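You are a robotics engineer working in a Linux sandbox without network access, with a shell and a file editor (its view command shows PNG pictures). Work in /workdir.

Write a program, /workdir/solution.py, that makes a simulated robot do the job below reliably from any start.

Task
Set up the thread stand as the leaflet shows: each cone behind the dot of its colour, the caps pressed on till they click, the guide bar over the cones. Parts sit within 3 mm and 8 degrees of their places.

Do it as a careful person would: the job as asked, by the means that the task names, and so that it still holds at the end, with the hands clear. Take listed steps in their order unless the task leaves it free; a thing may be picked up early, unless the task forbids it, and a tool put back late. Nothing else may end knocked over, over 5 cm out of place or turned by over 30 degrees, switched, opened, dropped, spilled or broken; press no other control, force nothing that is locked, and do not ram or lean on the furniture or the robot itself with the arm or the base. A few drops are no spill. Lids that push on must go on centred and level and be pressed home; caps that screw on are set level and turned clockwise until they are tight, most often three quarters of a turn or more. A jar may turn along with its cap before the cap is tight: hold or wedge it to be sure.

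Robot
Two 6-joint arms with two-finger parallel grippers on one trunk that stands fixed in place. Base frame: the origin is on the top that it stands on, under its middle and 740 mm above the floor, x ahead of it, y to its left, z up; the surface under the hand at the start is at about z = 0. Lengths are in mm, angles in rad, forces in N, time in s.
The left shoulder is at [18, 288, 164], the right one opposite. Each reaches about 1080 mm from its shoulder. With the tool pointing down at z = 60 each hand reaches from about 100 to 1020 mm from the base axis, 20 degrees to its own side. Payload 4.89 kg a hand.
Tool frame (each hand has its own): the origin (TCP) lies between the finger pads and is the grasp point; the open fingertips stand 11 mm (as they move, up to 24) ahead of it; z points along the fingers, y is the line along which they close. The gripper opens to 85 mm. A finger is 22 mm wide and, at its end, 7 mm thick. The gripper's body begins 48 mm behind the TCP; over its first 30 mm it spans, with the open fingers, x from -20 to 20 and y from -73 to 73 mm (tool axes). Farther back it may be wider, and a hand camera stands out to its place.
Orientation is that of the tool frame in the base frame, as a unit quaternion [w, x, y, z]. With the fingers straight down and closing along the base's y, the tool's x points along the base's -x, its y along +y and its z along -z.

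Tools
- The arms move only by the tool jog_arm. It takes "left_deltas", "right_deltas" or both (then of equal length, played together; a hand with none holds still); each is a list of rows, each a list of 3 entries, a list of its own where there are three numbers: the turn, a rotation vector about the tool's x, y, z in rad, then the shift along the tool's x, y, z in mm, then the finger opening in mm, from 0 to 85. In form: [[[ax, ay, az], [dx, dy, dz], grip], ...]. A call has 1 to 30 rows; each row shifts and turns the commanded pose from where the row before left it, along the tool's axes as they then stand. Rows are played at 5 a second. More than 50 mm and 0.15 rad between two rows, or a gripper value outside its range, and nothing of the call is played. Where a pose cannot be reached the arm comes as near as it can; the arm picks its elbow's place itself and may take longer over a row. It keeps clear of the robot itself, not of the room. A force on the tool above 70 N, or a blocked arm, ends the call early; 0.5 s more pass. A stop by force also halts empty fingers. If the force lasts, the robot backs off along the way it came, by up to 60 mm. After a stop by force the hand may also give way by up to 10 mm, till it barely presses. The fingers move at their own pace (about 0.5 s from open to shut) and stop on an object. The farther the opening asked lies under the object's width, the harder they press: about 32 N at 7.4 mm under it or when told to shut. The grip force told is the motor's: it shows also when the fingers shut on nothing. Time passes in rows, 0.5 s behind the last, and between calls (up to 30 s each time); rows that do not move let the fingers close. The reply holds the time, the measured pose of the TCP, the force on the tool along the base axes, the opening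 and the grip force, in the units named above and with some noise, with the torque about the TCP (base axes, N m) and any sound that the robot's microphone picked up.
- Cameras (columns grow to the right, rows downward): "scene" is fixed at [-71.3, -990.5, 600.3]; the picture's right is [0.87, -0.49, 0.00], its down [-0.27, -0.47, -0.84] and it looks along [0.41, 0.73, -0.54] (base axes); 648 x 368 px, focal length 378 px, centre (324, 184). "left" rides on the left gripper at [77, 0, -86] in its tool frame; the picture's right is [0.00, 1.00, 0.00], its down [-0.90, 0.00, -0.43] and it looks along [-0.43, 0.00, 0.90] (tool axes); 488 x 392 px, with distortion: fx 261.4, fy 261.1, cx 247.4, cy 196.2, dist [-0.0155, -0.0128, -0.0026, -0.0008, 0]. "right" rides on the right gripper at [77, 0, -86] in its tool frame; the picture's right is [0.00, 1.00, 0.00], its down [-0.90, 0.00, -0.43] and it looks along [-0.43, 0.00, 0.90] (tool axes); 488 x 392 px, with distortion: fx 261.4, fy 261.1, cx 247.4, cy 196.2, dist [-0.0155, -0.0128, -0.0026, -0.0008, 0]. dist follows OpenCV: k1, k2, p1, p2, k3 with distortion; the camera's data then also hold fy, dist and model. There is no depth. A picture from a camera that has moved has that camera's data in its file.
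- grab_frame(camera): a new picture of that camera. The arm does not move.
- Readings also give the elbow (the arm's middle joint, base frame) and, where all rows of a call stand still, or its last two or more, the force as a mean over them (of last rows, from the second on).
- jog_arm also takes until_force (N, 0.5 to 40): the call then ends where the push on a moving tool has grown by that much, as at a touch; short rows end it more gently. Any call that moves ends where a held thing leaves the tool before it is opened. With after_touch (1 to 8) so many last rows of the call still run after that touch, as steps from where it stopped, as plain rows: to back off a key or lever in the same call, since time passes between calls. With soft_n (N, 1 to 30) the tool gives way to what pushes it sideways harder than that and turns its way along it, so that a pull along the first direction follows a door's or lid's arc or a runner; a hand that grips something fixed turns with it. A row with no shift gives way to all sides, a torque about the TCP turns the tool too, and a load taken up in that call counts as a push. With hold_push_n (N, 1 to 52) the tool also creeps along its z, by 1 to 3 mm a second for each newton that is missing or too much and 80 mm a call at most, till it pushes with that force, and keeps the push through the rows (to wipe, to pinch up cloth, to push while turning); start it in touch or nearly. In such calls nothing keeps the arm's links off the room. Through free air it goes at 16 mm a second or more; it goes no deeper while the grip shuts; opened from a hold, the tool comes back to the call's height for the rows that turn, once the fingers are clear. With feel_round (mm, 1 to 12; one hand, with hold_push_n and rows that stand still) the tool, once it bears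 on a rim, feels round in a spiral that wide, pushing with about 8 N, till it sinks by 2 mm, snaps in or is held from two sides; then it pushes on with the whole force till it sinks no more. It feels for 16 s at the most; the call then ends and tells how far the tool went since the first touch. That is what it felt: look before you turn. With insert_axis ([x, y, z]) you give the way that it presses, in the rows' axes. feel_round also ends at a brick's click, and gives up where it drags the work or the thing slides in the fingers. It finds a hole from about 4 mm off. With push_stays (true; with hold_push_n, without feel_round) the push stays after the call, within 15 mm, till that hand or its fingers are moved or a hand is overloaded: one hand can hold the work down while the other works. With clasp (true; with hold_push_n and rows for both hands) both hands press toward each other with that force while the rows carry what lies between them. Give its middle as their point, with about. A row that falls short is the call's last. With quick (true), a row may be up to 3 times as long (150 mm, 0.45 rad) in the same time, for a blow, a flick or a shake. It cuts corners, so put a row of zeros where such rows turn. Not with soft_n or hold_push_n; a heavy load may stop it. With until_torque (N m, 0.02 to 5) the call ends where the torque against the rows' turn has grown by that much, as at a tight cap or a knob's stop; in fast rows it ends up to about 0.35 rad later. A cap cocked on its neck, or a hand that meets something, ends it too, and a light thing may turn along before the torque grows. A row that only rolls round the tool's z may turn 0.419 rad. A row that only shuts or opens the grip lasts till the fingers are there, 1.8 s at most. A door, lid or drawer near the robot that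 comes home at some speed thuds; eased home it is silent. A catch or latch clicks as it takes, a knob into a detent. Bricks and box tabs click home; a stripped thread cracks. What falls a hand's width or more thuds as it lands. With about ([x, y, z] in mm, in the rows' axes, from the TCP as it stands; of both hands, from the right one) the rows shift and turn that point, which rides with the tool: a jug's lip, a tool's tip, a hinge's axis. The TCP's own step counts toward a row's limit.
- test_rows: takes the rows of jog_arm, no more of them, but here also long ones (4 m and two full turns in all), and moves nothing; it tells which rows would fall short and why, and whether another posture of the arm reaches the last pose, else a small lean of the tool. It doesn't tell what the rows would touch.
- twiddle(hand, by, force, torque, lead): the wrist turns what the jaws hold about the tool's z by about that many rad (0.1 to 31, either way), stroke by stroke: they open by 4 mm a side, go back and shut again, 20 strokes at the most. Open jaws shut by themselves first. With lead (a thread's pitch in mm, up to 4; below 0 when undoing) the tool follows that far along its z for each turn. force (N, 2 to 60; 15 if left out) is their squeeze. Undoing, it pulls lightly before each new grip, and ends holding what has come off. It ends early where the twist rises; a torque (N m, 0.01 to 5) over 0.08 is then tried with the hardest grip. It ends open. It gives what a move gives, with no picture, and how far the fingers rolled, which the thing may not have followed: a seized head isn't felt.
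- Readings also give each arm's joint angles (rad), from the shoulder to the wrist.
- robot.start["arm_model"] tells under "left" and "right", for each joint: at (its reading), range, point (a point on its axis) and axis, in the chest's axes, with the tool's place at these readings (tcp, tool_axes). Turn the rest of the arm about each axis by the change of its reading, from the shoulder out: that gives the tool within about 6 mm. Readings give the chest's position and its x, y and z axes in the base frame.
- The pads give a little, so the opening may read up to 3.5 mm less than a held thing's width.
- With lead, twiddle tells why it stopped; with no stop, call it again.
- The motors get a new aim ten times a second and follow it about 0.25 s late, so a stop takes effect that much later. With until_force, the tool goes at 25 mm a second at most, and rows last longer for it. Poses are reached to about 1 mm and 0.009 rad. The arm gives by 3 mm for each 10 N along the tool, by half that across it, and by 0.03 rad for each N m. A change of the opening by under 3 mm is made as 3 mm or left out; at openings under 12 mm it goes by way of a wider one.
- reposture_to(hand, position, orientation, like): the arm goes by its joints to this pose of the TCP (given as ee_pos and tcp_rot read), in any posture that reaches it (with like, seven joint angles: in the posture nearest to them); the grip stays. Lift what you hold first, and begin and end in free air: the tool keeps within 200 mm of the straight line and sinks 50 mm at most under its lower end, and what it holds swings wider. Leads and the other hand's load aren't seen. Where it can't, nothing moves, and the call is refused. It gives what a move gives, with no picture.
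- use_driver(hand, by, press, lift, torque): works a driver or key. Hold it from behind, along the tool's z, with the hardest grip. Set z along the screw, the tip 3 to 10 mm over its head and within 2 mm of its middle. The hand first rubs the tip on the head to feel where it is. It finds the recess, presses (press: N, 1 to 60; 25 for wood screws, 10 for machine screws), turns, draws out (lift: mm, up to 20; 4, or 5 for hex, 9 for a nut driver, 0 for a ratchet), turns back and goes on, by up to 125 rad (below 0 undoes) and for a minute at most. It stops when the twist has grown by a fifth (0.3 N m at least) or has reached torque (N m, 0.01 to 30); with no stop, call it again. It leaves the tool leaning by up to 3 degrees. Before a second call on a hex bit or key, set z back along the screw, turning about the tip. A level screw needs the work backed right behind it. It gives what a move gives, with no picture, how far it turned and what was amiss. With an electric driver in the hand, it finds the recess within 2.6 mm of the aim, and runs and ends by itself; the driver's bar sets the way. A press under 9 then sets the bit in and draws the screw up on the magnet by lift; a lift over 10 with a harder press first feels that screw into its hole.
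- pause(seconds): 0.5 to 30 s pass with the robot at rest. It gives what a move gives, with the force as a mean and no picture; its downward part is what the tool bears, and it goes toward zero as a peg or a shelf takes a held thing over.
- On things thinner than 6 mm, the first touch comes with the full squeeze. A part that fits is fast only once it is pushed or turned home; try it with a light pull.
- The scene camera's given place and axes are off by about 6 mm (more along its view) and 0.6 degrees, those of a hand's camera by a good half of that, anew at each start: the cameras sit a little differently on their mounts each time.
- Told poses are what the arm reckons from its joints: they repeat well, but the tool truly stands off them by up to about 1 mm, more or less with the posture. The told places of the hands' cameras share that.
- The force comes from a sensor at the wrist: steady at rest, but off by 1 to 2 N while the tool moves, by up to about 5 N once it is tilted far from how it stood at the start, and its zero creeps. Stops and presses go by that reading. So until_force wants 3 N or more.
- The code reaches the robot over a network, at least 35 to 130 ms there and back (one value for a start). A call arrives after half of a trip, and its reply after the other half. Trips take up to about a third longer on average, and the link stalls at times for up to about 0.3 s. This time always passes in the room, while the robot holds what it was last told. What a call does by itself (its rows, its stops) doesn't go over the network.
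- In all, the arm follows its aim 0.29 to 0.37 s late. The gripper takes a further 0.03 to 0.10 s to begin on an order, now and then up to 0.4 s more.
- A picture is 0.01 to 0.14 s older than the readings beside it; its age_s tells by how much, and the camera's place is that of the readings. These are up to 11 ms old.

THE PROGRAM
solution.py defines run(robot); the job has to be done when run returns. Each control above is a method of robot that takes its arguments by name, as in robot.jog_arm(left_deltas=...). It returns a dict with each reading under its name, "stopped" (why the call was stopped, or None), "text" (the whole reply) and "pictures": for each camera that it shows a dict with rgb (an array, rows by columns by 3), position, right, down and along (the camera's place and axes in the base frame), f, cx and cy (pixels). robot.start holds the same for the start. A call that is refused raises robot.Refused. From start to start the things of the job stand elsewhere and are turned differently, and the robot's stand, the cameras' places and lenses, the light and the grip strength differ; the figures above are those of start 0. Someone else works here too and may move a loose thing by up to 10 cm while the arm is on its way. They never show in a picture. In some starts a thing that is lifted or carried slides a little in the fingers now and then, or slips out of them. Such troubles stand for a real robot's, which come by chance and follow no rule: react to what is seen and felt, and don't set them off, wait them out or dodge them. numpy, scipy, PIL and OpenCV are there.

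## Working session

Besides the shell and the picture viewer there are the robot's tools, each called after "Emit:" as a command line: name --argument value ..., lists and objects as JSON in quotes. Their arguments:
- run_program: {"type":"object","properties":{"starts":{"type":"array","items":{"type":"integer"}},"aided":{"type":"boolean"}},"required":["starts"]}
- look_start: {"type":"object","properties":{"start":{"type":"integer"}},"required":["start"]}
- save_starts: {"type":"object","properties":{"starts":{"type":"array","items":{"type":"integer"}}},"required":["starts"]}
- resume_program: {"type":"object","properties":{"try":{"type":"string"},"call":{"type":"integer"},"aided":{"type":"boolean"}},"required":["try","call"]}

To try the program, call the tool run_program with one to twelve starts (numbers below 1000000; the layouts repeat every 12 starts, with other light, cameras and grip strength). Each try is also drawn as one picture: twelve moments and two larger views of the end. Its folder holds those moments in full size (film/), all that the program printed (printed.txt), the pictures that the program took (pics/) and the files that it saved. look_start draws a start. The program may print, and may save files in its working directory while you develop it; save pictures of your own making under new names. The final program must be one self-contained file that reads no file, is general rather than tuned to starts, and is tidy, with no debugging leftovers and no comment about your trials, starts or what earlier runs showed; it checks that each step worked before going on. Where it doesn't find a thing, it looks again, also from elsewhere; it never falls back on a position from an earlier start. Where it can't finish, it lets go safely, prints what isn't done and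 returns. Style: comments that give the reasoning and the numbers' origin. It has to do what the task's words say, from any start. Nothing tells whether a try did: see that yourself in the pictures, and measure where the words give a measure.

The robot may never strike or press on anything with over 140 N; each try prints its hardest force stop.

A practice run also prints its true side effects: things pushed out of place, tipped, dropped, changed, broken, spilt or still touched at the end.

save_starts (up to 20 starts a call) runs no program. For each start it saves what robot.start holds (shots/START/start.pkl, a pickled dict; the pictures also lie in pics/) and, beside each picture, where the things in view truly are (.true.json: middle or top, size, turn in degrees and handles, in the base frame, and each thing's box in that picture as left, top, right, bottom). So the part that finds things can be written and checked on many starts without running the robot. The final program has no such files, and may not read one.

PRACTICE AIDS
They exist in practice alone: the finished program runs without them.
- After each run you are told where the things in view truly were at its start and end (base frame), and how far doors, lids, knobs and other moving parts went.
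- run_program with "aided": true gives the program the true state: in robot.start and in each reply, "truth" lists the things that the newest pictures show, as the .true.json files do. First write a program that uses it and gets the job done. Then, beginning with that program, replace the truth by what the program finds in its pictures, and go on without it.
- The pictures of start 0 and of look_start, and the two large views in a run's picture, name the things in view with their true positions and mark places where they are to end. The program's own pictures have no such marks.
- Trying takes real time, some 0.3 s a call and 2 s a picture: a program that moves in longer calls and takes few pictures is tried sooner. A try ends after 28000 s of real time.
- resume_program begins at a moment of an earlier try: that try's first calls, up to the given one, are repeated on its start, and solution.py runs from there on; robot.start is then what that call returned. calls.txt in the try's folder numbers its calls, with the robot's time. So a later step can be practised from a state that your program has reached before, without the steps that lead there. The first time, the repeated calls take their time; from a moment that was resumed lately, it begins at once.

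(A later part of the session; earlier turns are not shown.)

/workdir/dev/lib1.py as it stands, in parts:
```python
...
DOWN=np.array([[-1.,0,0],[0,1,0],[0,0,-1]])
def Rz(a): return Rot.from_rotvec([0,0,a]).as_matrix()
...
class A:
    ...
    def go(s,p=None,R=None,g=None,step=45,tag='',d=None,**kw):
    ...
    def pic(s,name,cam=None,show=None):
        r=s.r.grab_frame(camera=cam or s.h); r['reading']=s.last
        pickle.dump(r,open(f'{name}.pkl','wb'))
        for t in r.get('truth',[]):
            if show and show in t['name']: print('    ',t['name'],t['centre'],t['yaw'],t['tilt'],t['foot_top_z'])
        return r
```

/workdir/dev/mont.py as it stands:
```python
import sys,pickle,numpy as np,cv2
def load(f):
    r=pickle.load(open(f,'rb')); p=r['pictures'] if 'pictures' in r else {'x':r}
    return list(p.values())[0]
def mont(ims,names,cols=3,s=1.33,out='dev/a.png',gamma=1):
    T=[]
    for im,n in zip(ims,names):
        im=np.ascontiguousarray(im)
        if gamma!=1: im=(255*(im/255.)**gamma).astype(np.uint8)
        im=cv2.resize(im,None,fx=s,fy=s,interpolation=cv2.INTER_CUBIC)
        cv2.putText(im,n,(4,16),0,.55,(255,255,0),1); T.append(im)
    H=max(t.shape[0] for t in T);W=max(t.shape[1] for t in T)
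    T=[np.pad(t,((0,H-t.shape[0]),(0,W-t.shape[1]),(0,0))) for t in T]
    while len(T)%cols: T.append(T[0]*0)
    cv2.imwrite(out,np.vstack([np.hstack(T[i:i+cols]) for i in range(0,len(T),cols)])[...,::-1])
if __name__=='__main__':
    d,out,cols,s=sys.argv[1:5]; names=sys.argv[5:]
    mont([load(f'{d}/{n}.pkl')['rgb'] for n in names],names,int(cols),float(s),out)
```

Emit:
resume_program --try "007_start0" --call 98 --aided true

```text
start 0: the program ran to its end; ended at 249 s after 96 calls; force stops 0; side effects: ts bar is still touched; picture: runs/008_start0/film.png
truly, at the start (base frame, mm): thread stand base middle [367.0, -152.0, 74.0], turned -89.0 degrees; felt pad middle [329.0, 262.0, 5.0], turned -35.0 degrees; cone holder middle [168.0, -341.0, 24.0], turned -46.0 degrees; yellow thread cone middle [427.0, -454.0, 53.0], turned -82.0 degrees; felt pad middle [269.0, 72.0, 5.0], turned -94.0 degrees; cone holder middle [209.0, -501.0, 24.0], turned 82.0 degrees; green thread cone middle [433.0, 91.0, 53.0], turned -98.0 degrees; felt pad middle [520.0, 9.0, 5.0], turned -113.0 degrees; cone holder middle [518.0, -214.0, 24.0], turned 158.0 degrees; red thread cone middle [485.0, -336.0, 53.0], turned -86.0 degrees; cone holder middle [234.0, -661.0, 24.0], turned -59.0 degrees; blue thread cone middle [509.0, 205.0, 53.0], turned 41.0 degrees; square mast middle [557.0, -550.0, 111.0], turned -121.0 degrees; thread guide bar middle [197.0, -147.0, 13.0], turned -78.0 degrees; spool cap middle [339.0, 182.0, 8.0], turned -88.0 degrees; spool cap middle [341.0, -485.0, 8.0], turned 39.0 degrees
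truly, at the end (base frame, mm): thread stand base middle [367.0, -152.0, 74.0], turned -89.0 degrees; felt pad middle [329.0, 262.0, 5.0], turned -35.0 degrees; cone holder middle [168.0, -341.0, 24.0], turned -46.0 degrees; yellow thread cone middle [362.0, -279.0, 83.0], turned -82.0 degrees; felt pad middle [362.0, -280.0, 22.0], turned -84.0 degrees; cone holder middle [209.0, -501.0, 24.0], turned 82.0 degrees; green thread cone middle [433.0, 91.0, 53.0], turned -98.0 degrees; felt pad middle [520.0, 9.0, 5.0], turned -113.0 degrees; cone holder middle [518.0, -214.0, 24.0], turned 158.0 degrees; red thread cone middle [485.0, -336.0, 53.0], turned -86.0 degrees; felt pad middle [282.0, 380.0, 5.0], turned -13.0 degrees; blue thread cone middle [509.0, 205.0, 53.0], turned 41.0 degrees; square mast middle [413.0, -151.0, 123.0], turned -89.0 degrees; thread guide bar middle [388.0, -151.0, 259.0], turned -89.0 degrees; spool cap middle [339.0, 182.0, 8.0], turned -88.0 degrees; spool cap middle [362.0, -279.0, 145.0], turned 38.0 degrees
 [ 0.004 -0.004 -0.002] F [-0.2, -0.2, 0.9] M [0.06, -0.02, 0.01] w 12.0 32.2 []
try -0.5 0 t 191.7 at [ 413.3 -150.8  244. ] err [-0.21 -0.47  0.  ] [ 0.004 -0.002  0.   ] F [-0.2, 0.4, 0.0] M [-0.05, -0.02, 0.0] w 12.0 31.2 []
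try 0.5 0 t 197.5 at [ 414.5 -150.4  243.7] err [-0.01 -0.09 -0.3 ] [0.002 0.002 0.002] F [-0.5, 0.5, 0.3] M [-0.05, 0.14, 0.03] w 12.0 32.2 []
try 1 0 t 203.4 at [ 414.8 -150.7  244.5] err [-0.21 -0.41  0.5 ] [ 0.004  0.    -0.002] F [-0.8, 0.5, 0.5] M [-0.06, 0.08, 0.02] w 12.0 31.8 []
try 1.5 0 t 208.4 at [ 415.1 -150.5  251. ] err [-0.41 -0.22  0.  ] [ 0.004 -0.004  0.   ] F [-0.3, 0.2, 0.4] M [-0.01, -0.03, -0.01] w 12.0 31.9 ['stopped in row 6 (right hand): the force']
try 2 0 t 214.0 at [ 415.6 -150.4  243.9] err [-0.41 -0.13 -0.1 ] [ 0.002  0.    -0.002] F [-1.1, -0.2, 0.7] M [-0.07, 0.26, 0.0] w 12.0 32.2 []
[-0.10231241  0.09763284  0.        ]
in t 219.0 at [ 414.4 -150.3  244.3] err [ 0.49 -0.08  0.3 ] [ 0.004 -0.004  0.   ] F [0.7, 0.7, 0.6] M [-0.08, -0.19, -0.01] w 12.0 31.9 []
home t 222.9 at [ 414.3 -149.8  217.3] err [0.39 0.42 0.  ] [0.006 0.    0.   ] F [0.1, -0.4, 1.8] M [-0.03, -0.07, 0.02] w 12.0 31.5 ['stopped in row 17 (right hand): the forc']
     square mast [414.0, -150.0, 123.0] -89.0 0 [18.0, 228.0]
press10 t 224.9 at [ 414.4 -150.2  217.3] err [0.49 0.02 0.  ] [0.002 0.    0.   ] F [0.2, 0.3, 1.3] M [-0.05, 0.04, 0.01] w 12.0 32.4 ['stopped in row 6 (right hand): the force']
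press20 t 227.4 at [ 414.9 -150.   217.3] err [0.99 0.22 0.  ] [ 0.004 -0.004  0.   ] F [0.1, 0.7, 2.3] M [-0.14, -0.12, 0.01] w 12.0 32.0 ['stopped in row 10 (right hand): the forc']
press30 t 230.9 at [ 414.4 -149.8  210.5] err [0.49 0.42 7.2 ] [ 0.004 -0.006 -0.   ] F [0.2, -0.1, 18.1] M [-0.08, 0.05, 0.01] w 12.0 32.1 []
     square mast [414.0, -150.0, 123.0] -89.0 0 [18.0, 228.0]
open t 233.0 at [ 414.5 -149.9  210.6] err [0.59 0.32 7.3 ] [ 0.004 -0.006 -0.   ] F [0.1, 0.0, 1.5] M [0.01, 0.02, 0.02] w 30.0 0.1 []
     square mast [413.0, -151.0, 123.0] -89.0 0 [18.0, 228.0]
     square mast [413.0, -151.0, 123.0] -89.0 0 [18.0, 228.0]
     square mast [413.0, -151.0, 123.0] -89.0 0 [18.0, 228.0]
     thread guide bar [197.0, -147.0, 13.0] -78.0 0 [0.0, 26.0]
shut t 241.7 at [ 221.9 -141.2   29.6] err [-0.1 -0.7 -0.4] [-0.002 -0.004  0.001] F [0.3, 0.3, 1.0] M [0.03, 0.04, -0.01] w 24.0 31.3 []
     thread guide bar [197.0, -147.0, 33.0] -78.0 0 [19.0, 47.0]
     thread guide bar [388.0, -151.0, 259.0] -89.0 0 [245.0, 273.0]
```

```bash
cd /workdir; d=$(ls -d runs/* | tail -1); cat $d/printed.txt | cut -c1-220;  python3 dev/mont.py $d dev/a.png 4 1 m0 m2 m3 m4 b0 b1 b2 b3
```

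```text
try 0 -2 t 122.8 at [ 414.1 -152.3  244.1] err [0.04 0.02 0.1 ] [-0.002 -0.    -0.002] F [-0.4, 1.1, 0.7] M [0.3, 0.14, 0.0] w 12.0 32.0 []
try 0 -1.5 t 127.7 at [ 414.5 -151.9  251.1] err [ 0.45 -0.08  0.  ] [ 0.008 -0.002  0.002] F [-0.4, 0.2, 1.5] M [-0.02, -0.03, -0.02] w 12.0 32.6 ['stopped in row 6 (right hand): the force']
try 0 -1 t 133.2 at [ 413.5 -151.1  244.2] err [-0.54  0.22  0.2 ] [ 0.002 -0.004 -0.002] F [-0.4, 0.2, 0.4] M [0.02, -0.08, 0.01] w 12.0 31.5 []
try 0 -0.5 t 139.0 at [ 413.8 -150.9  244.3] err [-0.22 -0.08  0.3 ] [ 0.002 -0.004 -0.002] F [0.0, -0.2, 1.0] M [0.09, 0.0, 0.03] w 12.0 31.6 []
try 0 0 t 144.9 at [ 413.8 -150.6  243.9] err [-0.21 -0.28 -0.1 ] [ 0.004 -0.002 -0.002] F [0.2, 0.5, 0.8] M [-0.06, 0.02, 0.02] w 12.0 32.2 []
try 0 0.5 t 150.7 at [ 414.3 -149.8  244.3] err [0.3  0.02 0.3 ] [ 0.004 -0.002 -0.002] F [-0.2, 0.0, 1.0] M [-0.01, 0.04, 0.01] w 12.0 31.8 []
try 0 1 t 156.6 at [ 413.9 -149.7  244.3] err [-0.09 -0.38  0.3 ] [ 0.004 -0.004  0.   ] F [-0.1, 0.2, 0.4] M [-0.05, -0.02, 0.02] w 12.0 32.1 []
try 0 1.5 t 162.4 at [ 413.9 -149.4  243.9] err [-0.08 -0.58 -0.1 ] [ 0.006 -0.004  0.   ] F [0.0, -0.5, 0.5] M [-0.04, 0.01, 0.02] w 12.0 32.0 []
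try 0 2 t 168.3 at [ 414.1 -149.   244.3] err [ 0.13 -0.68  0.3 ] [ 0.006 -0.002  0.   ] F [-0.4, 0.0, 0.7] M [-0.14, -0.06, 0.01] w 12.0 32.1 []
try -2 0 t 174.1 at [ 411.7 -150.5  244.2] err [-0.31 -0.14  0.2 ] [ 0.004 -0.008 -0.   ] F [0.7, 0.7, 0.6] M [-0.05, -0.11, 0.03] w 12.0 32.2 []
try -1.5 0 t 180.0 at [ 412.2 -150.5  244.1] err [-0.31 -0.15  0.1 ] [ 0.004 -0.004  0.   ] F [-0.3, -0.1, 0.6] M [0.02, -0.09, 0.02] w 12.0 32.1 []
try -1 0 t 185.8 at [ 412.8 -150.7  244.3] err [-0.21 -0.36  0.3 ] [ 0.004 -0.004 -0.002] F [-0.2, -0.2, 0.9] M [0.06, -0.02, 0.01] w 12.0 32.2 []
try -0.5 0 t 191.7 at [ 413.3 -150.8  244. ] err [-0.21 -0.47  0.  ] [ 0.004 -0.002  0.   ] F [-0.2, 0.4, 0.0] M [-0.05, -0.02, 0.0] w 12.0 31.2 []
try 0.5 0 t 197.5 at [ 414.5 -150.4  243.7] err [-0.01 -0.09 -0.3 ] [0.002 0.002 0.002] F [-0.5, 0.5, 0.3] M [-0.05, 0.14, 0.03] w 12.0 32.2 []
try 1 0 t 203.4 at [ 414.8 -150.7  244.5] err [-0.21 -0.41  0.5 ] [ 0.004  0.    -0.002] F [-0.8, 0.5, 0.5] M [-0.06, 0.08, 0.02] w 12.0 31.8 []
try 1.5 0 t 208.4 at [ 415.1 -150.5  251. ] err [-0.41 -0.22  0.  ] [ 0.004 -0.004  0.   ] F [-0.3, 0.2, 0.4] M [-0.01, -0.03, -0.01] w 12.0 31.9 ['stopped in row 6 (right hand): the force']
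try 2 0 t 214.0 at [ 415.6 -150.4  243.9] err [-0.41 -0.13 -0.1 ] [ 0.002  0.    -0.002] F [-1.1, -0.2, 0.7] M [-0.07, 0.26, 0.0] w 12.0 32.2 []
[-0.10231241  0.09763284  0.        ]
in t 219.0 at [ 414.4 -150.3  244.3] err [ 0.49 -0.08  0.3 ] [ 0.004 -0.004  0.   ] F [0.7, 0.7, 0.6] M [-0.08, -0.19, -0.01] w 12.0 31.9 []
home t 222.9 at [ 414.3 -149.8  217.3] err [0.39 0.42 0.  ] [0.006 0.    0.   ] F [0.1, -0.4, 1.8] M [-0.03, -0.07, 0.02] w 12.0 31.5 ['stopped in row 17 (right hand): the forc']
     square mast [414.0, -150.0, 123.0] -89.0 0 [18.0, 228.0]
press10 t 224.9 at [ 414.4 -150.2  217.3] err [0.49 0.02 0.  ] [0.002 0.    0.   ] F [0.2, 0.3, 1.3] M [-0.05, 0.04, 0.01] w 12.0 32.4 ['stopped in row 6 (right hand): the force']
press20 t 227.4 at [ 414.9 -150.   217.3] err [0.99 0.22 0.  ] [ 0.004 -0.004  0.   ] F [0.1, 0.7, 2.3] M [-0.14, -0.12, 0.01] w 12.0 32.0 ['stopped in row 10 (right hand): the forc']
press30 t 230.9 at [ 414.4 -149.8  210.5] err [0.49 0.42 7.2 ] [ 0.004 -0.006 -0.   ] F [0.2, -0.1, 18.1] M [-0.08, 0.05, 0.01] w 12.0 32.1 []
     square mast [414.0, -150.0, 123.0] -89.0 0 [18.0, 228.0]
open t 233.0 at [ 414.5 -149.9  210.6] err [0.59 0.32 7.3 ] [ 0.004 -0.006 -0.   ] F [0.1, 0.0, 1.5] M [0.01, 0.02, 0.02] w 30.0 0.1 []
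     square mast [413.0, -151.0, 123.0] -89.0 0 [18.0, 228.0]
     square mast [413.0, -151.0, 123.0] -89.0 0 [18.0, 228.0]
     square mast [413.0, -151.0, 123.0] -89.0 0 [18.0, 228.0]
     thread guide bar [197.0, -147.0, 13.0] -78.0 0 [0.0, 26.0]
shut t 241.7 at [ 221.9 -141.2   29.6] err [-0.1 -0.7 -0.4] [-0.002 -0.004  0.001] F [0.3, 0.3, 1.0] M [0.03, 0.04, -0.01] w 24.0 31.3 []
     thread guide bar [197.0, -147.0, 33.0] -78.0 0 [19.0, 47.0]
     thread guide bar [388.0, -151.0, 259.0] -89.0 0 [245.0, 273.0]
```

```bash
cd /workdir; ls; ls dev runs; cat dev/lib1.py; cat dev/e6.py; cat dev/geo.py; cat dev/mont.py
```

```text
dev
pics
runs
shots
solution.py
start0
dev:
a.png
b.png
ba1.py
c.png
e1.py
e2.py
e3.py
e4.py
e5.py
e6.py
geo.py
lib0.py
lib1.py
m2.py
meas.py
mont.py
scenes.png

runs:
002_start1
003_start0
004_start0
005_start0
006_start0
007_start0
008_start0
import numpy as np, cv2, pickle
from scipy.spatial.transform import Rotation as Rot
DOWN=np.array([[-1.,0,0],[0,1,0],[0,0,-1]])
def Rz(a): return Rot.from_rotvec([0,0,a]).as_matrix()
def Ry(a): return Rot.from_rotvec([0,a,0]).as_matrix()
def quat(q): return Rot.from_quat([q[1],q[2],q[3],q[0]]).as_matrix()
def tip(g): return np.interp(g,[12,24,40,54,70,85],[24.5,24.2,22.5,20.3,16.3,11.1])
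class A:
    def __init__(s,robot,h):
        s.r=robot; s.h=h; s.last=robot.start; s.g=85; s.p,s.R=s.pose()
    def pose(s): return np.array(s.last[s.h+'_ee_pos'],float),quat(s.last[s.h+'_tcp_rot'])
    def say(s,tag):
        h=s.h;q,Rq=s.pose()
        ex=[l[:40] for l in s.last['text'].split('\n') if not l.startswith(('t:','left_','right_','chest','left joints','right joints'))]
        if tag or ex: print(tag,'t',s.last['t'],'at',q,'err',(q-s.p).round(2),Rot.from_matrix(s.R.T@Rq).as_rotvec().round(3),'F',s.last[h+'_contact_force'],'M',s.last[h+'_moment'],'w',s.last[h+'_width'],s.last[h+'_gripper_force'],ex)
    def go(s,p=None,R=None,g=None,step=45,tag='',d=None,**kw):
        p=s.p if p is None else np.array(p,float); R=s.R if R is None else R
        if d is not None: p=p+d
        if g is not None: s.g=g
        rv=Rot.from_matrix(s.R.T@R).as_rotvec()
        n=int(max(1,np.ceil(np.linalg.norm(p-s.p)/step),np.ceil(np.linalg.norm(rv)/.14)))
        rows=[[list(map(float,rv/n)),list(map(float,(s.R@Rot.from_rotvec(rv*i/n).as_matrix()).T@(p-s.p)/n)),float(s.g)] for i in range(n)]
        for i in range(0,n,30):
            s.last=s.r.jog_arm(**{s.h+'_deltas':rows[i:i+30]},**kw)
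            if s.last['stopped']: break
        if s.last['stopped'] and np.linalg.norm(p-s.p)>0:
            u=(p-s.p)/np.linalg.norm(p-s.p); p=s.p+u*((s.pose()[0]-s.p)@u)
        s.p,s.R=p,R; s.say(tag)
        return s.last['stopped']
    def pic(s,name,cam=None,show=None):
        r=s.r.grab_frame(camera=cam or s.h); r['reading']=s.last
        pickle.dump(r,open(f'{name}.pkl','wb'))
        for t in r.get('truth',[]):
            if show and show in t['name']: print('    ',t['name'],t['centre'],t['yaw'],t['tilt'],t['foot_top_z'])
        return r
def run(robot):
    a=A(robot,'right'); a.g=0
    y=.0234; ex=np.array([np.cos(y),np.sin(y),0]); ey=np.array([-np.sin(y),np.cos(y),0]); o=np.array([316.04,-152.61,0]); Z=np.array([0,0,1.])
    S=o+98*ex
    good=[]
    for dx,dy in [(0,-2),(0,-1.5),(0,-1),(0,-.5),(0,0),(0,.5),(0,1),(0,1.5),(0,2),(-2,0),(-1.5,0),(-1,0),(-.5,0),(.5,0),(1,0),(1.5,0),(2,0)]:
        q=S+dx*ex+dy*ey
        a.go(q+256*Z); a.go(q+254*Z)
        st=a.go(q+244*Z,step=1,until_force=4,tag=f'try {dx} {dy}')
        if not st: good.append(q)
        a.go(d=(256-a.p[2])*Z,step=5)
    if not good: return
    q=np.mean(good,0); print(q-S)
    a.go(q+254*Z); a.go(q+244*Z,step=1,until_force=4,tag='in'); a.go(q+205*Z,step=2,until_force=5,tag='home'); a.pic('m0',show='mast')
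    for f in (10,20,30): a.go(d=-14*Z,step=1,until_force=f,tag='press%d'%f)
    a.pic('m1',show='mast')
    a.go(g=30,tag='open'); a.pic('m2',show='mast'); a.go(d=50*Z); a.pic('m3',show='mast'); a.go(d=40*Z); a.pic('m4',show='mast')
    by=np.radians(12.1)
    a.go([222,-140.5,300],Rz(by)@DOWN,g=40); a.go([222,-140.5,55]); a.go([222,-140.5,30],step=10,until_force=8); a.pic('b0',show='bar')
    a.go(g=0,tag='shut'); a.go(d=20*Z,step=10); a.pic('b1',show='bar'); a.go([222,-140.5,300]); a.go(S+300*Z,Rz(y)@DOWN); a.go(S+275*Z); a.pic('b2',show='bar')
    a.go(S+275*Z+25*ey); a.pic('b3'); a.go(S+275*Z)
import numpy as np, cv2, pickle
from scipy.spatial.transform import Rotation as Rot
from scipy.optimize import least_squares
from scipy import ndimage as ndi
from mont import load, mont
class Cam:
    def __init__(s,p,d=np.zeros(6),k=np.zeros(4)):
        R=np.array([p['right'],p['down'],p['along']],float).T
        u,_,v=np.linalg.svd(R); R=u@v
        s.p=np.array(p['position'])+R@d[:3]; s.R=R@Rot.from_rotvec(d[3:6]).as_matrix()
        s.K=np.array([[p['f']*(1+k[0]),0,p['cx']+k[1]],[0,p.get('fy',p['f'])*(1+k[0]),p['cy']+k[2]],[0,0,1]]); s.d=np.array(p.get('dist',np.zeros(5)),float).copy(); s.d[0]+=k[3]
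        s.rgb=p['rgb']
    def proj(s,P):
        Q=(np.asarray(P,float).reshape(-1,3)-s.p)@s.R
        x=Q[:,0]/Q[:,2];y=Q[:,1]/Q[:,2];r=x*x+y*y;k1,k2,p1,p2,k3=s.d
        f=1+k1*r+k2*r*r
        return np.c_[s.K[0,0]*(x*f+2*p1*x*y+p2*(r+2*x*x))+s.K[0,2],s.K[1,1]*(y*f+p1*(r+2*y*y)+2*p2*x*y)+s.K[1,2]]
    def ray(s,uv):
        q=cv2.undistortPoints(np.asarray(uv,float).reshape(-1,1,2),s.K,s.d).reshape(-1,2)
        return np.c_[q,np.ones(len(q))]@s.R.T
    def onz(s,uv,z):
        r=s.ray(uv); return s.p+r*((z-s.p[2])/r[:,2])[:,None]
def circ(c,r,n=48):
    a=np.arange(n)*2*np.pi/n
    return np.array(c)+r*np.c_[np.cos(a),np.sin(a),0*a]
import sys,pickle,numpy as np,cv2
def load(f):
    r=pickle.load(open(f,'rb')); p=r['pictures'] if 'pictures' in r else {'x':r}
    return list(p.values())[0]
def mont(ims,names,cols=3,s=1.33,out='dev/a.png',gamma=1):
    T=[]
    for im,n in zip(ims,names):
        im=np.ascontiguousarray(im)
        if gamma!=1: im=(255*(im/255.)**gamma).astype(np.uint8)
        im=cv2.resize(im,None,fx=s,fy=s,interpolation=cv2.INTER_CUBIC)
        cv2.putText(im,n,(4,16),0,.55,(255,255,0),1); T.append(im)
    H=max(t.shape[0] for t in T);W=max(t.shape[1] for t in T)
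    T=[np.pad(t,((0,H-t.shape[0]),(0,W-t.shape[1]),(0,0))) for t in T]
    while len(T)%cols: T.append(T[0]*0)
    cv2.imwrite(out,np.vstack([np.hstack(T[i:i+cols]) for i in range(0,len(T),cols)])[...,::-1])
if __name__=='__main__':
    d,out,cols,s=sys.argv[1:5]; names=sys.argv[5:]
    mont([load(f'{d}/{n}.pkl')['rgb'] for n in names],names,int(cols),float(s),out)
```

View /workdir/dev/a.png

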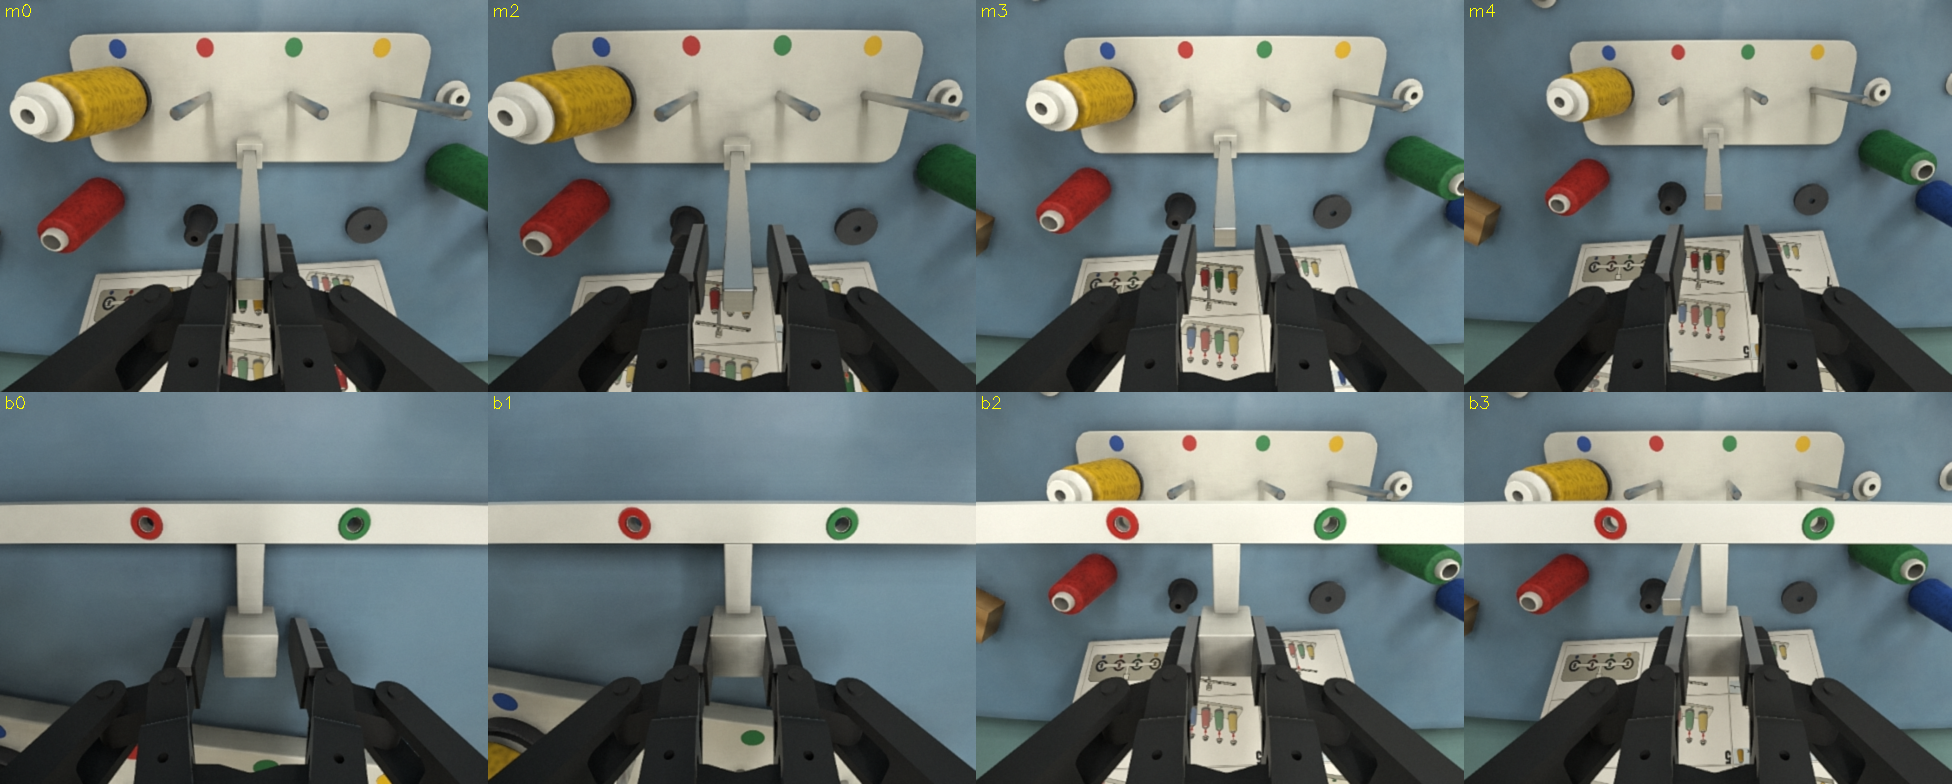

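```bash
cd /workdir; tail -5 runs/008_start0/calls.txt | cut -c1-200; wc -l runs/008_start0/calls.txt; ls runs/008_start0 | head -30; python3 - <<'E'
import json
d=json.load(open('/workdir/shots/0/pics/'+sorted(__import__('os').listdir('/workdir/shots/0/pics'))[2])) if 0 else None
import os;print(os.listdir('/workdir/shots/0/pics'))
import glob
seen={}
for f in glob.glob('/workdir/shots/0/pics/*.true.json'):
    j=json.load(open(f)); 
    for t in (j if isinstance(j,list) else j.get('things',[])): seen[t['name']]=t
for k,t in seen.items(): print(k,{a:b for a,b in t.items() if a!='name'})
E
```

```text
190 247.4 s jog_arm
191 247.5 s grab_frame
192 248.4 s jog_arm
193 248.5 s grab_frame
194 249.4 s jog_arm
194 runs/008_start0/calls.txt
b0.pkl
b1.pkl
b2.pkl
b3.pkl
calls.txt
film
film.png
m0.pkl
m1.pkl
m2.pkl
m3.pkl
m4.pkl
pics
printed.txt
solution.py
['000_scene.png', '000_left.json', '000_left.png', '000_scene.json', '000_scene.true.json', '000_right.true.json', '000_right.png', '000_left.true.json', '000_right.json']
thread stand base {'centre': [367.0, -152.0, 74.0], 'size': [356.0, 128.0, 149.0], 'yaw': -89.0, 'tilt': 0, 'foot_top_z': [0.0, 149.0]}
felt pad {'centre': [520.0, 9.0, 5.0], 'size': [54.0, 54.0, 9.0], 'yaw': -113.0, 'tilt': 0, 'foot_top_z': [0.0, 9.0], 'box': [145, -3, 198, 57]}
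cone holder {'centre': [234.0, -661.0, 24.0], 'size': [46.0, 44.0, 47.0], 'yaw': -59.0, 'tilt': 0, 'foot_top_z': [0.0, 47.0]}
yellow thread cone {'centre': [427.0, -454.0, 53.0], 'size': [56.0, 56.0, 105.0], 'yaw': -82.0, 'tilt': 0, 'foot_top_z': [0.0, 105.0]}
green thread cone {'centre': [433.0, 91.0, 53.0], 'size': [56.0, 56.0, 105.0], 'yaw': -98.0, 'tilt': 0, 'foot_top_z': [0.0, 105.0]}
red thread cone {'centre': [485.0, -336.0, 53.0], 'size': [56.0, 56.0, 105.0], 'yaw': -86.0, 'tilt': 0, 'foot_top_z': [0.0, 105.0]}
blue thread cone {'centre': [509.0, 205.0, 53.0], 'size': [56.0, 56.0, 105.0], 'yaw': 41.0, 'tilt': 0, 'foot_top_z': [0.0, 105.0], 'box': [330, -13, 428, 47]}
square mast {'centre': [557.0, -550.0, 111.0], 'size': [12.0, 12.0, 210.0], 'yaw': -121.0, 'tilt': 0, 'foot_top_z': [6.0, 216.0]}
thread guide bar {'centre': [197.0, -147.0, 13.0], 'size': [284.0, 75.0, 26.0], 'yaw': -78.0, 'tilt': 0, 'foot_top_z': [0.0, 26.0]}
spool cap {'centre': [341.0, -485.0, 8.0], 'size': [36.0, 36.0, 16.0], 'yaw': 39.0, 'tilt': 0, 'foot_top_z': [0.0, 16.0]}
```

```bash
cd /workdir; cat dev/e5.py; cat dev/ba1.py; cat dev/meas.py
```

```text
def run(robot):
    L=A(robot,'left'); a=A(robot,'right')
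    L.go([600,300,400],DOWN); L.go([400,500,400])
    y=.0234; ex=np.array([np.cos(y),np.sin(y),0]); ey=np.array([-np.sin(y),np.cos(y),0]); o=np.array([316.04,-152.61,0])
    pin=o+43*ex-127.5*ey; Z=np.array([0,0,1.])
    a.go([500,-400,330],DOWN)
    def pick(name,xy,z,op,yaw=0,shut=0,up=230):
        R=Rz(yaw)@DOWN
        a.go([*xy,max(up,a.p[2])],R,g=op); a.go([*xy,z+25]); a.go([*xy,z],step=10,until_force=8); a.pic(name+'0')
        a.go(g=shut,tag='shut'); a.pic(name+'1'); a.go(d=20*Z,step=10); a.go([*xy,up]); a.pic(name+'2')
    pick('pad',(268.6,71.8),21.8,66)
    a.go(pin+200*Z); a.go(pin+175*Z,step=8); a.pic('pad3')
    a.go(pin+150*Z,step=2,until_force=5,tag='ins'); a.pic('pad4')
    if not a.last['stopped']: a.go(pin+106*Z,step=5,until_force=8,tag='ins'); a.pic('pad5')
    a.go(g=64,tag='open'); a.pic('pad6'); a.go(pin+260*Z); a.pic('pad7')
    pick('hold',(234.8,-660.9),55,42,up=260)
    a.go(pin+230*Z); a.go(pin+209*Z,step=8); a.pic('hold3')
    a.go(pin+190*Z,step=2,until_force=5,tag='ins'); a.pic('hold4')
    if not a.last['stopped']: a.go(pin+106*Z,step=5,until_force=8,tag='ins'); a.pic('hold5')
    a.go(g=42,tag='open'); a.pic('hold6'); a.go(pin+300*Z); a.pic('hold7')
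    pick('cone',(428,-453.7),95,62,up=280)
    a.go(pin+280*Z); a.go(pin+250*Z,step=8); a.pic('cone3')
    a.go(pin+170*Z,step=5,until_force=5,tag='ins'); a.pic('cone4')
    if not a.last['stopped']: a.go(pin+115*Z,step=3,until_force=6,tag='ins'); a.pic('cone5')
    a.go(g=62,tag='open'); a.pic('cone6'); a.go(pin+220*Z); a.pic('cone7')
    pick('cap',(341.7,-485.3),29.5,34,up=220)
    a.go(pin+200*Z); a.go(pin+183*Z,step=8); a.pic('cap3')
    a.go(pin+155*Z,step=1,until_force=5,tag='ins'); a.pic('cap4')
    for f in (8,12,16,20,30):
        a.go(d=-12*Z,step=1,until_force=f,tag='press%d'%f)
    a.pic('cap5')
    a.go(g=34,tag='open'); a.pic('cap6'); a.go(pin+220*Z); a.pic('cap7'); a.go(pin+300*Z)
    pick('mast',(557.5,-550),205,30,yaw=np.radians(-31),up=330)
    S=o+98*ex
    a.go(S+330*Z,Rz(y)@DOWN); a.go(S+270*Z); a.go(S+256*Z,step=5); a.pic('mast3')
from geo import *
names='base0 base1 base2 base3 base4 base5 base6 base6b bar0 bar1 bar2 bar3 bar4 bar5 cone0'.split()
P={n:load(f'/workdir/runs/004_start0/{n}.pkl') for n in names}
obs=[]
for n,p in P.items():
    c=Cam(p); im=p['rgb'].astype(float)
    sat=(im.max(2)-im.min(2))/(im.max(2)+1)
    for k in range(4):
        g=np.array([367-50,-152+(k-1.5)*86,14.])
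        uv=c.proj(g)[0]
        if not(12<uv[0]<476 and 12<uv[1]<380): continue
        lab,N=ndi.label(sat>.38)
        best=None
        for i in range(1,N+1):
            m=lab==i
            if not 40<m.sum()<900: continue
            cy,cx=ndi.center_of_mass(m)
            if np.hypot(cx-uv[0],cy-uv[1])<14:
                ring=ndi.binary_dilation(m,iterations=5)&~ndi.binary_dilation(m,iterations=3)
                bg=np.median(im[ring],0); fg=np.median(im[ndi.binary_erosion(m,iterations=2)],0)
                if im[ring].std(0).max()>14: continue
                w=((im-bg)@(fg-bg)/((fg-bg)@(fg-bg)))*ndi.binary_dilation(m,iterations=3)
                ys,xs=np.nonzero(w); W=w[ys,xs]
                obs.append((n,k,xs,ys,W))
print(len(obs))
def cen(c,xs,ys,W,z):
    X=c.onz(np.c_[xs,ys],z); Xa=c.onz(np.c_[xs+1,ys],z)-X; Xb=c.onz(np.c_[xs,ys+1],z)-X
    A=np.abs(np.cross(Xa,Xb)[:,2])*W
    return (X*A[:,None]).sum(0)/A.sum(),np.sqrt(A.sum()/np.pi)
O=[]
for n,k,xs,ys,W in obs:
    c=Cam(P[n]); X,r=cen(c,xs,ys,W,14); O.append((n,k,c.proj(X)[0])); print(n,k,X.round(2),round(r,2))
for usek in (0,1):
  def res(x):
    out=[]
    for n,k,uv in O:
        c=Cam(P[n],x[:6],x[11:15]*usek)
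        a=x[9]
        g=np.array([x[6]-np.sin(a)*(k-1.5)*x[10],x[7]+np.cos(a)*(k-1.5)*x[10],x[8]])
        out+=list(c.proj(g)[0]-uv)
    return np.r_[out,x[:3]/3*.3,x[3:6]/.005*.3,x[11:15]*[1,.05,.05,1]]
  r=least_squares(res,np.r_[np.zeros(6),317,-152,14,0,86,0,0,0,0]); print(r.x.round(4),np.sqrt(np.mean(r.fun[:-10]**2)))
  print(np.sqrt(np.diag(np.linalg.inv(r.jac.T@r.jac))).round(4)*.3)
  for (n,k,uv),e in zip(O,r.fun[:-10].reshape(-1,2)): print(n,k,e.round(2),end='; ')
  print()
from geo import *
D=np.array([0.029,0.15,-1.69,-.0028,-.0051,-.002])
def cam(n,d=D,run='004_start0'): return Cam(load(f'/workdir/runs/{run}/{n}.pkl'),d)
def ortho(c,cen,yaw,half,s=8,gamma=.7,step=5):
    a=np.arange(-half[0],half[0],1/s); b=np.arange(-half[1],half[1],1/s)
    A,Bv=np.meshgrid(a,b,indexing='ij')
    P=np.array(cen)+A[...,None]*[np.cos(yaw),np.sin(yaw),0]+Bv[...,None]*[-np.sin(yaw),np.cos(yaw),0]
    uv=c.proj(P).reshape(*A.shape,2).astype(np.float32)
    im=cv2.remap(c.rgb,uv[...,0],uv[...,1],cv2.INTER_CUBIC)
    im=(255*(im/255)**gamma).astype(np.uint8)
    o=im.copy()
    for v in np.arange(-200,200,step):
        i=int(round((v+half[0])*s)); j=int(round((v+half[1])*s)); col=(255,0,0) if v==0 else (255,255,0)
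        if 0<=i<im.shape[0]: o[i]=col
        if 0<=j<im.shape[1]: o[:,j]=col
    return cv2.addWeighted(im,.7,o,.3,0)
def tri(obs):
    A=np.zeros((3,3));b=np.zeros(3)
    for n,uv in obs:
        c=cam(n); r=c.ray(uv)[0]; r/=np.linalg.norm(r); M=np.eye(3)-np.outer(r,r); A+=M; b+=M@c.p
    return np.linalg.solve(A,b)
def edges(c,P,T,w,sign=0):
    uv=c.proj(P); t=c.proj(P+T*.01)-uv; t/=np.linalg.norm(t,axis=1)[:,None]; n=np.c_[t[:,1],-t[:,0]]
    s=np.arange(-w,w+.01,.25)
    q=(uv[:,None]+n[:,None]*s[None,:,None]).astype(np.float32)
    im=cv2.GaussianBlur(c.rgb.astype(np.float32),(0,0),.6)
    prof=cv2.remap(im,q[...,0],q[...,1],cv2.INTER_CUBIC)
    g=np.gradient(prof,axis=1); g=np.linalg.norm(g,axis=2)
    k=g[:,1:-1].argmax(1)+1; i=np.arange(len(k)); a,b,d=g[i,k-1],g[i,k],g[i,k+1]
    off=s[k]+.25*np.clip(.5*(a-d)/(a-2*b+d-1e-9),-1,1)
    return uv+n*off[:,None],n,b*4,(b>=a)&(b>=d)
def fitcirc(names,c0,r0,sel=None,fixz=False,thr=5,w0=2.5):
    x=np.r_[c0,r0].astype(float); C=[cam(n) if isinstance(n,str) else n for n in names]
    a=np.arange(64)*2*np.pi/64; U=np.c_[np.cos(a),np.sin(a),0*a]; T=np.c_[-np.sin(a),np.cos(a),0*a]
    for w in (w0,2,1.5,1.5):
        E=[]
        for c in C:
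            e,n,g,ok=edges(c,x[:3]+x[3]*U,T,w); ok&=g>thr
            if sel:
                d=c.p-x[:3]; d=d[:2]/np.linalg.norm(d[:2]); ok&=sel(U[:,:2]@d)
            E.append((e,n,ok))
        z=x[2]
        f=lambda x:np.concatenate([((c.proj(x[:3]+x[3]*U)-e)*n).sum(1)[ok] for c,(e,n,ok) in zip(C,E)]+[[(x[2]-z)*(100 if fixz else .001)]])
        r=least_squares(f,x,loss='cauchy',f_scale=.3); x=r.x
    return x.round(2),len(r.fun),np.median(np.abs(r.fun)).round(2)
if __name__=='__main__':
    a=.0234; ex=np.array([np.cos(a),np.sin(a),0]); ey=np.array([-np.sin(a),np.cos(a),0]); o=np.array([316.04,-152.61,0])
    loc=lambda P:np.array([(P-o)@ex,(P-o)@ey,P[2]]).round(2)
    h=lambda x,y:((x+.5)/2-.5,(y+.5)/2-.5)
    print('pin tips')
    print(loc(tri([('base1',h(637,355)),('base2',h(1665-976,165)),('base5',h(635,1228-784))])))
    print(loc(tri([('base1',h(344,361)),('base2',h(1278-976,175)),('base5',h(354,1238-784))])))
    S=tri([('base1',h(496,390)),('base2',h(1473.5-976,296)),('base5',h(498,1120-784)),('base6',h(1474-976,1202-784)),('bar0',h(496,602))]); print('socket',loc(S))
    B=tri([('bar0',h(516,289)),('bar1',h(1501-976,353)),('bar2',h(530,1200-784)),('bar4',h(1479-976,1229-784))]); print('barhub',B)
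    eyes=[tri([('bar0',h(409,193)),('bar1',h(1355-976,220)),('bar2',h(334,1026-784)),('bar4',h(1578-976,1016-784))]),tri([('bar0',h(577,154)),('bar1',h(1588-976,169)),('bar2',h(653,954-784)),('bar4',h(1671-976,1237-784))]),
      tri([('bar0',h(251,230)),('bar1',h(1143-976,270)),('bar2',h(55,1091-784))]),tri([('bar0',h(754,114)),('bar1',h(1838-976,114))])]
    print(np.round(eyes,2))
    by=np.arctan2(*(eyes[3]-eyes[2])[[1,0]])-np.pi/2; print(np.degrees(by))
    ims=[ortho(cam('base2'),S,a,(25,25),10,1),ortho(cam('base1'),S,a,(25,25),10,1),ortho(cam('bar2'),[B[0],B[1],26],by,(25,25),10,1)]
    mont(ims,['','',''],3,1,'a.png')
    m=(eyes[0]+eyes[1])/2
    mont([ortho(cam('base1'),o+[0,0,18]+50*ex,a,(80,190),5,1,10),ortho(cam('bar1'),m,by,(80,190),5,1,10)],['',''],1,1,'b.png')
    print('hub rel',(B-m)@[np.cos(by),np.sin(by),0],(B-m)@[-np.sin(by),np.cos(by),0])
    print('cap hole',fitcirc(['cap0','cap1','cone0','cone2'],[341,-485,16],4.5))
    print('cap hub',fitcirc(['cap0','cap1','cone0','cone2'],[341,-485,16],10))
    print('cap flange',fitcirc(['cap0','cap1','cone0','cone2'],[341,-485,3],18))
    print('cone core in',fitcirc(['cone0','cone1','cone2','mast0'],[427,-454,105],9))
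    print('cone core out',fitcirc(['cone0','cone1','cone2','mast0'],[427,-454,105],12))
    print('cone shoulder',fitcirc(['cone0','cone1','mast0'],[427,-454,95],22,lambda d:d<0))
    print('cone foot',fitcirc(['cone0','cone1','cone2','cap0'],[427,-454,2],28,lambda d:d>.3))
    print('holder hole',fitcirc(['hold0','hold1','hold2','hold3'],[234,-661,47],4.5,thr=2))
    print('holder top',fitcirc(['hold0','hold1','hold3'],[234,-661,47],12,lambda d:d<-.2,thr=2))
    print('holder flange',fitcirc(['hold0','hold1','hold2','hold3'],[234,-661,2],23,lambda d:d>-.2,thr=2))
    print('pad hole',fitcirc(['bar0','base2','base0','bar3'],[269,72,9],5,thr=2))
```

```bash
cd /workdir; cat > dev/e7.py <<'E'
def run(robot):
    a=A(robot,'right'); a.g=0
    y=.0234; ex=np.array([np.cos(y),np.sin(y),0]); ey=np.array([-np.sin(y),np.cos(y),0]); o=np.array([316.04,-152.61,0]); Z=np.array([0,0,1.])
    S=o+98*ex
    a.R=Rz(y)@DOWN; a.p=S+275*Z
    for dx,dy in [(0,-3),(0,-2),(0,-1),(0,0),(0,1),(0,2),(0,3),(-3,0),(-2,0),(-1,0),(1,0),(2,0),(3,0)]:
        q=S+dx*ex+dy*ey
        a.go(q+264*Z); a.go(q+262*Z)
        st=a.go(q+251*Z,step=1,until_force=4,tag=f'try {dx} {dy}')
        a.go(d=(264-a.p[2])*Z,step=5)
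    a.go(S+262*Z); a.go(S+225*Z,step=1,until_force=4,tag='in'); a.pic('s0',show='r')
    for f in (8,12,20): a.go(d=-12*Z,step=1,until_force=f,tag='press%d'%f)
    a.pic('s1',show='guide')
    a.go(g=40,tag='open'); a.pic('s2',show='guide'); a.go(d=50*Z); a.pic('s3',show='guide'); a.go(d=50*Z); a.pic('s4',show='guide')
    # pad, light grip
    pin=o+43*ex+42.5*ey
    a.go([268.6,71.8,340],DOWN,g=66); a.go([268.6,71.8,50]); a.go([268.6,71.8,21.8],step=10,until_force=8)
    for g in (58,55,52): a.go(g=g,tag='g%d'%g)
    a.pic('p0',show='felt'); a.go(d=20*Z,step=10,tag='lift'); a.pic('p1',show='felt'); a.go(d=60*Z,tag='lift'); a.pic('p2',show='felt')
    a.go(g=49,tag='g49');a.pic('p3',show='felt');a.go(g=46,tag='g46');a.pic('p4',show='felt')
E
cat dev/lib1.py dev/e7.py > solution.py; sed -i "s/show='r')/show='guide')/" solution.py
```

```text
(no output)
```

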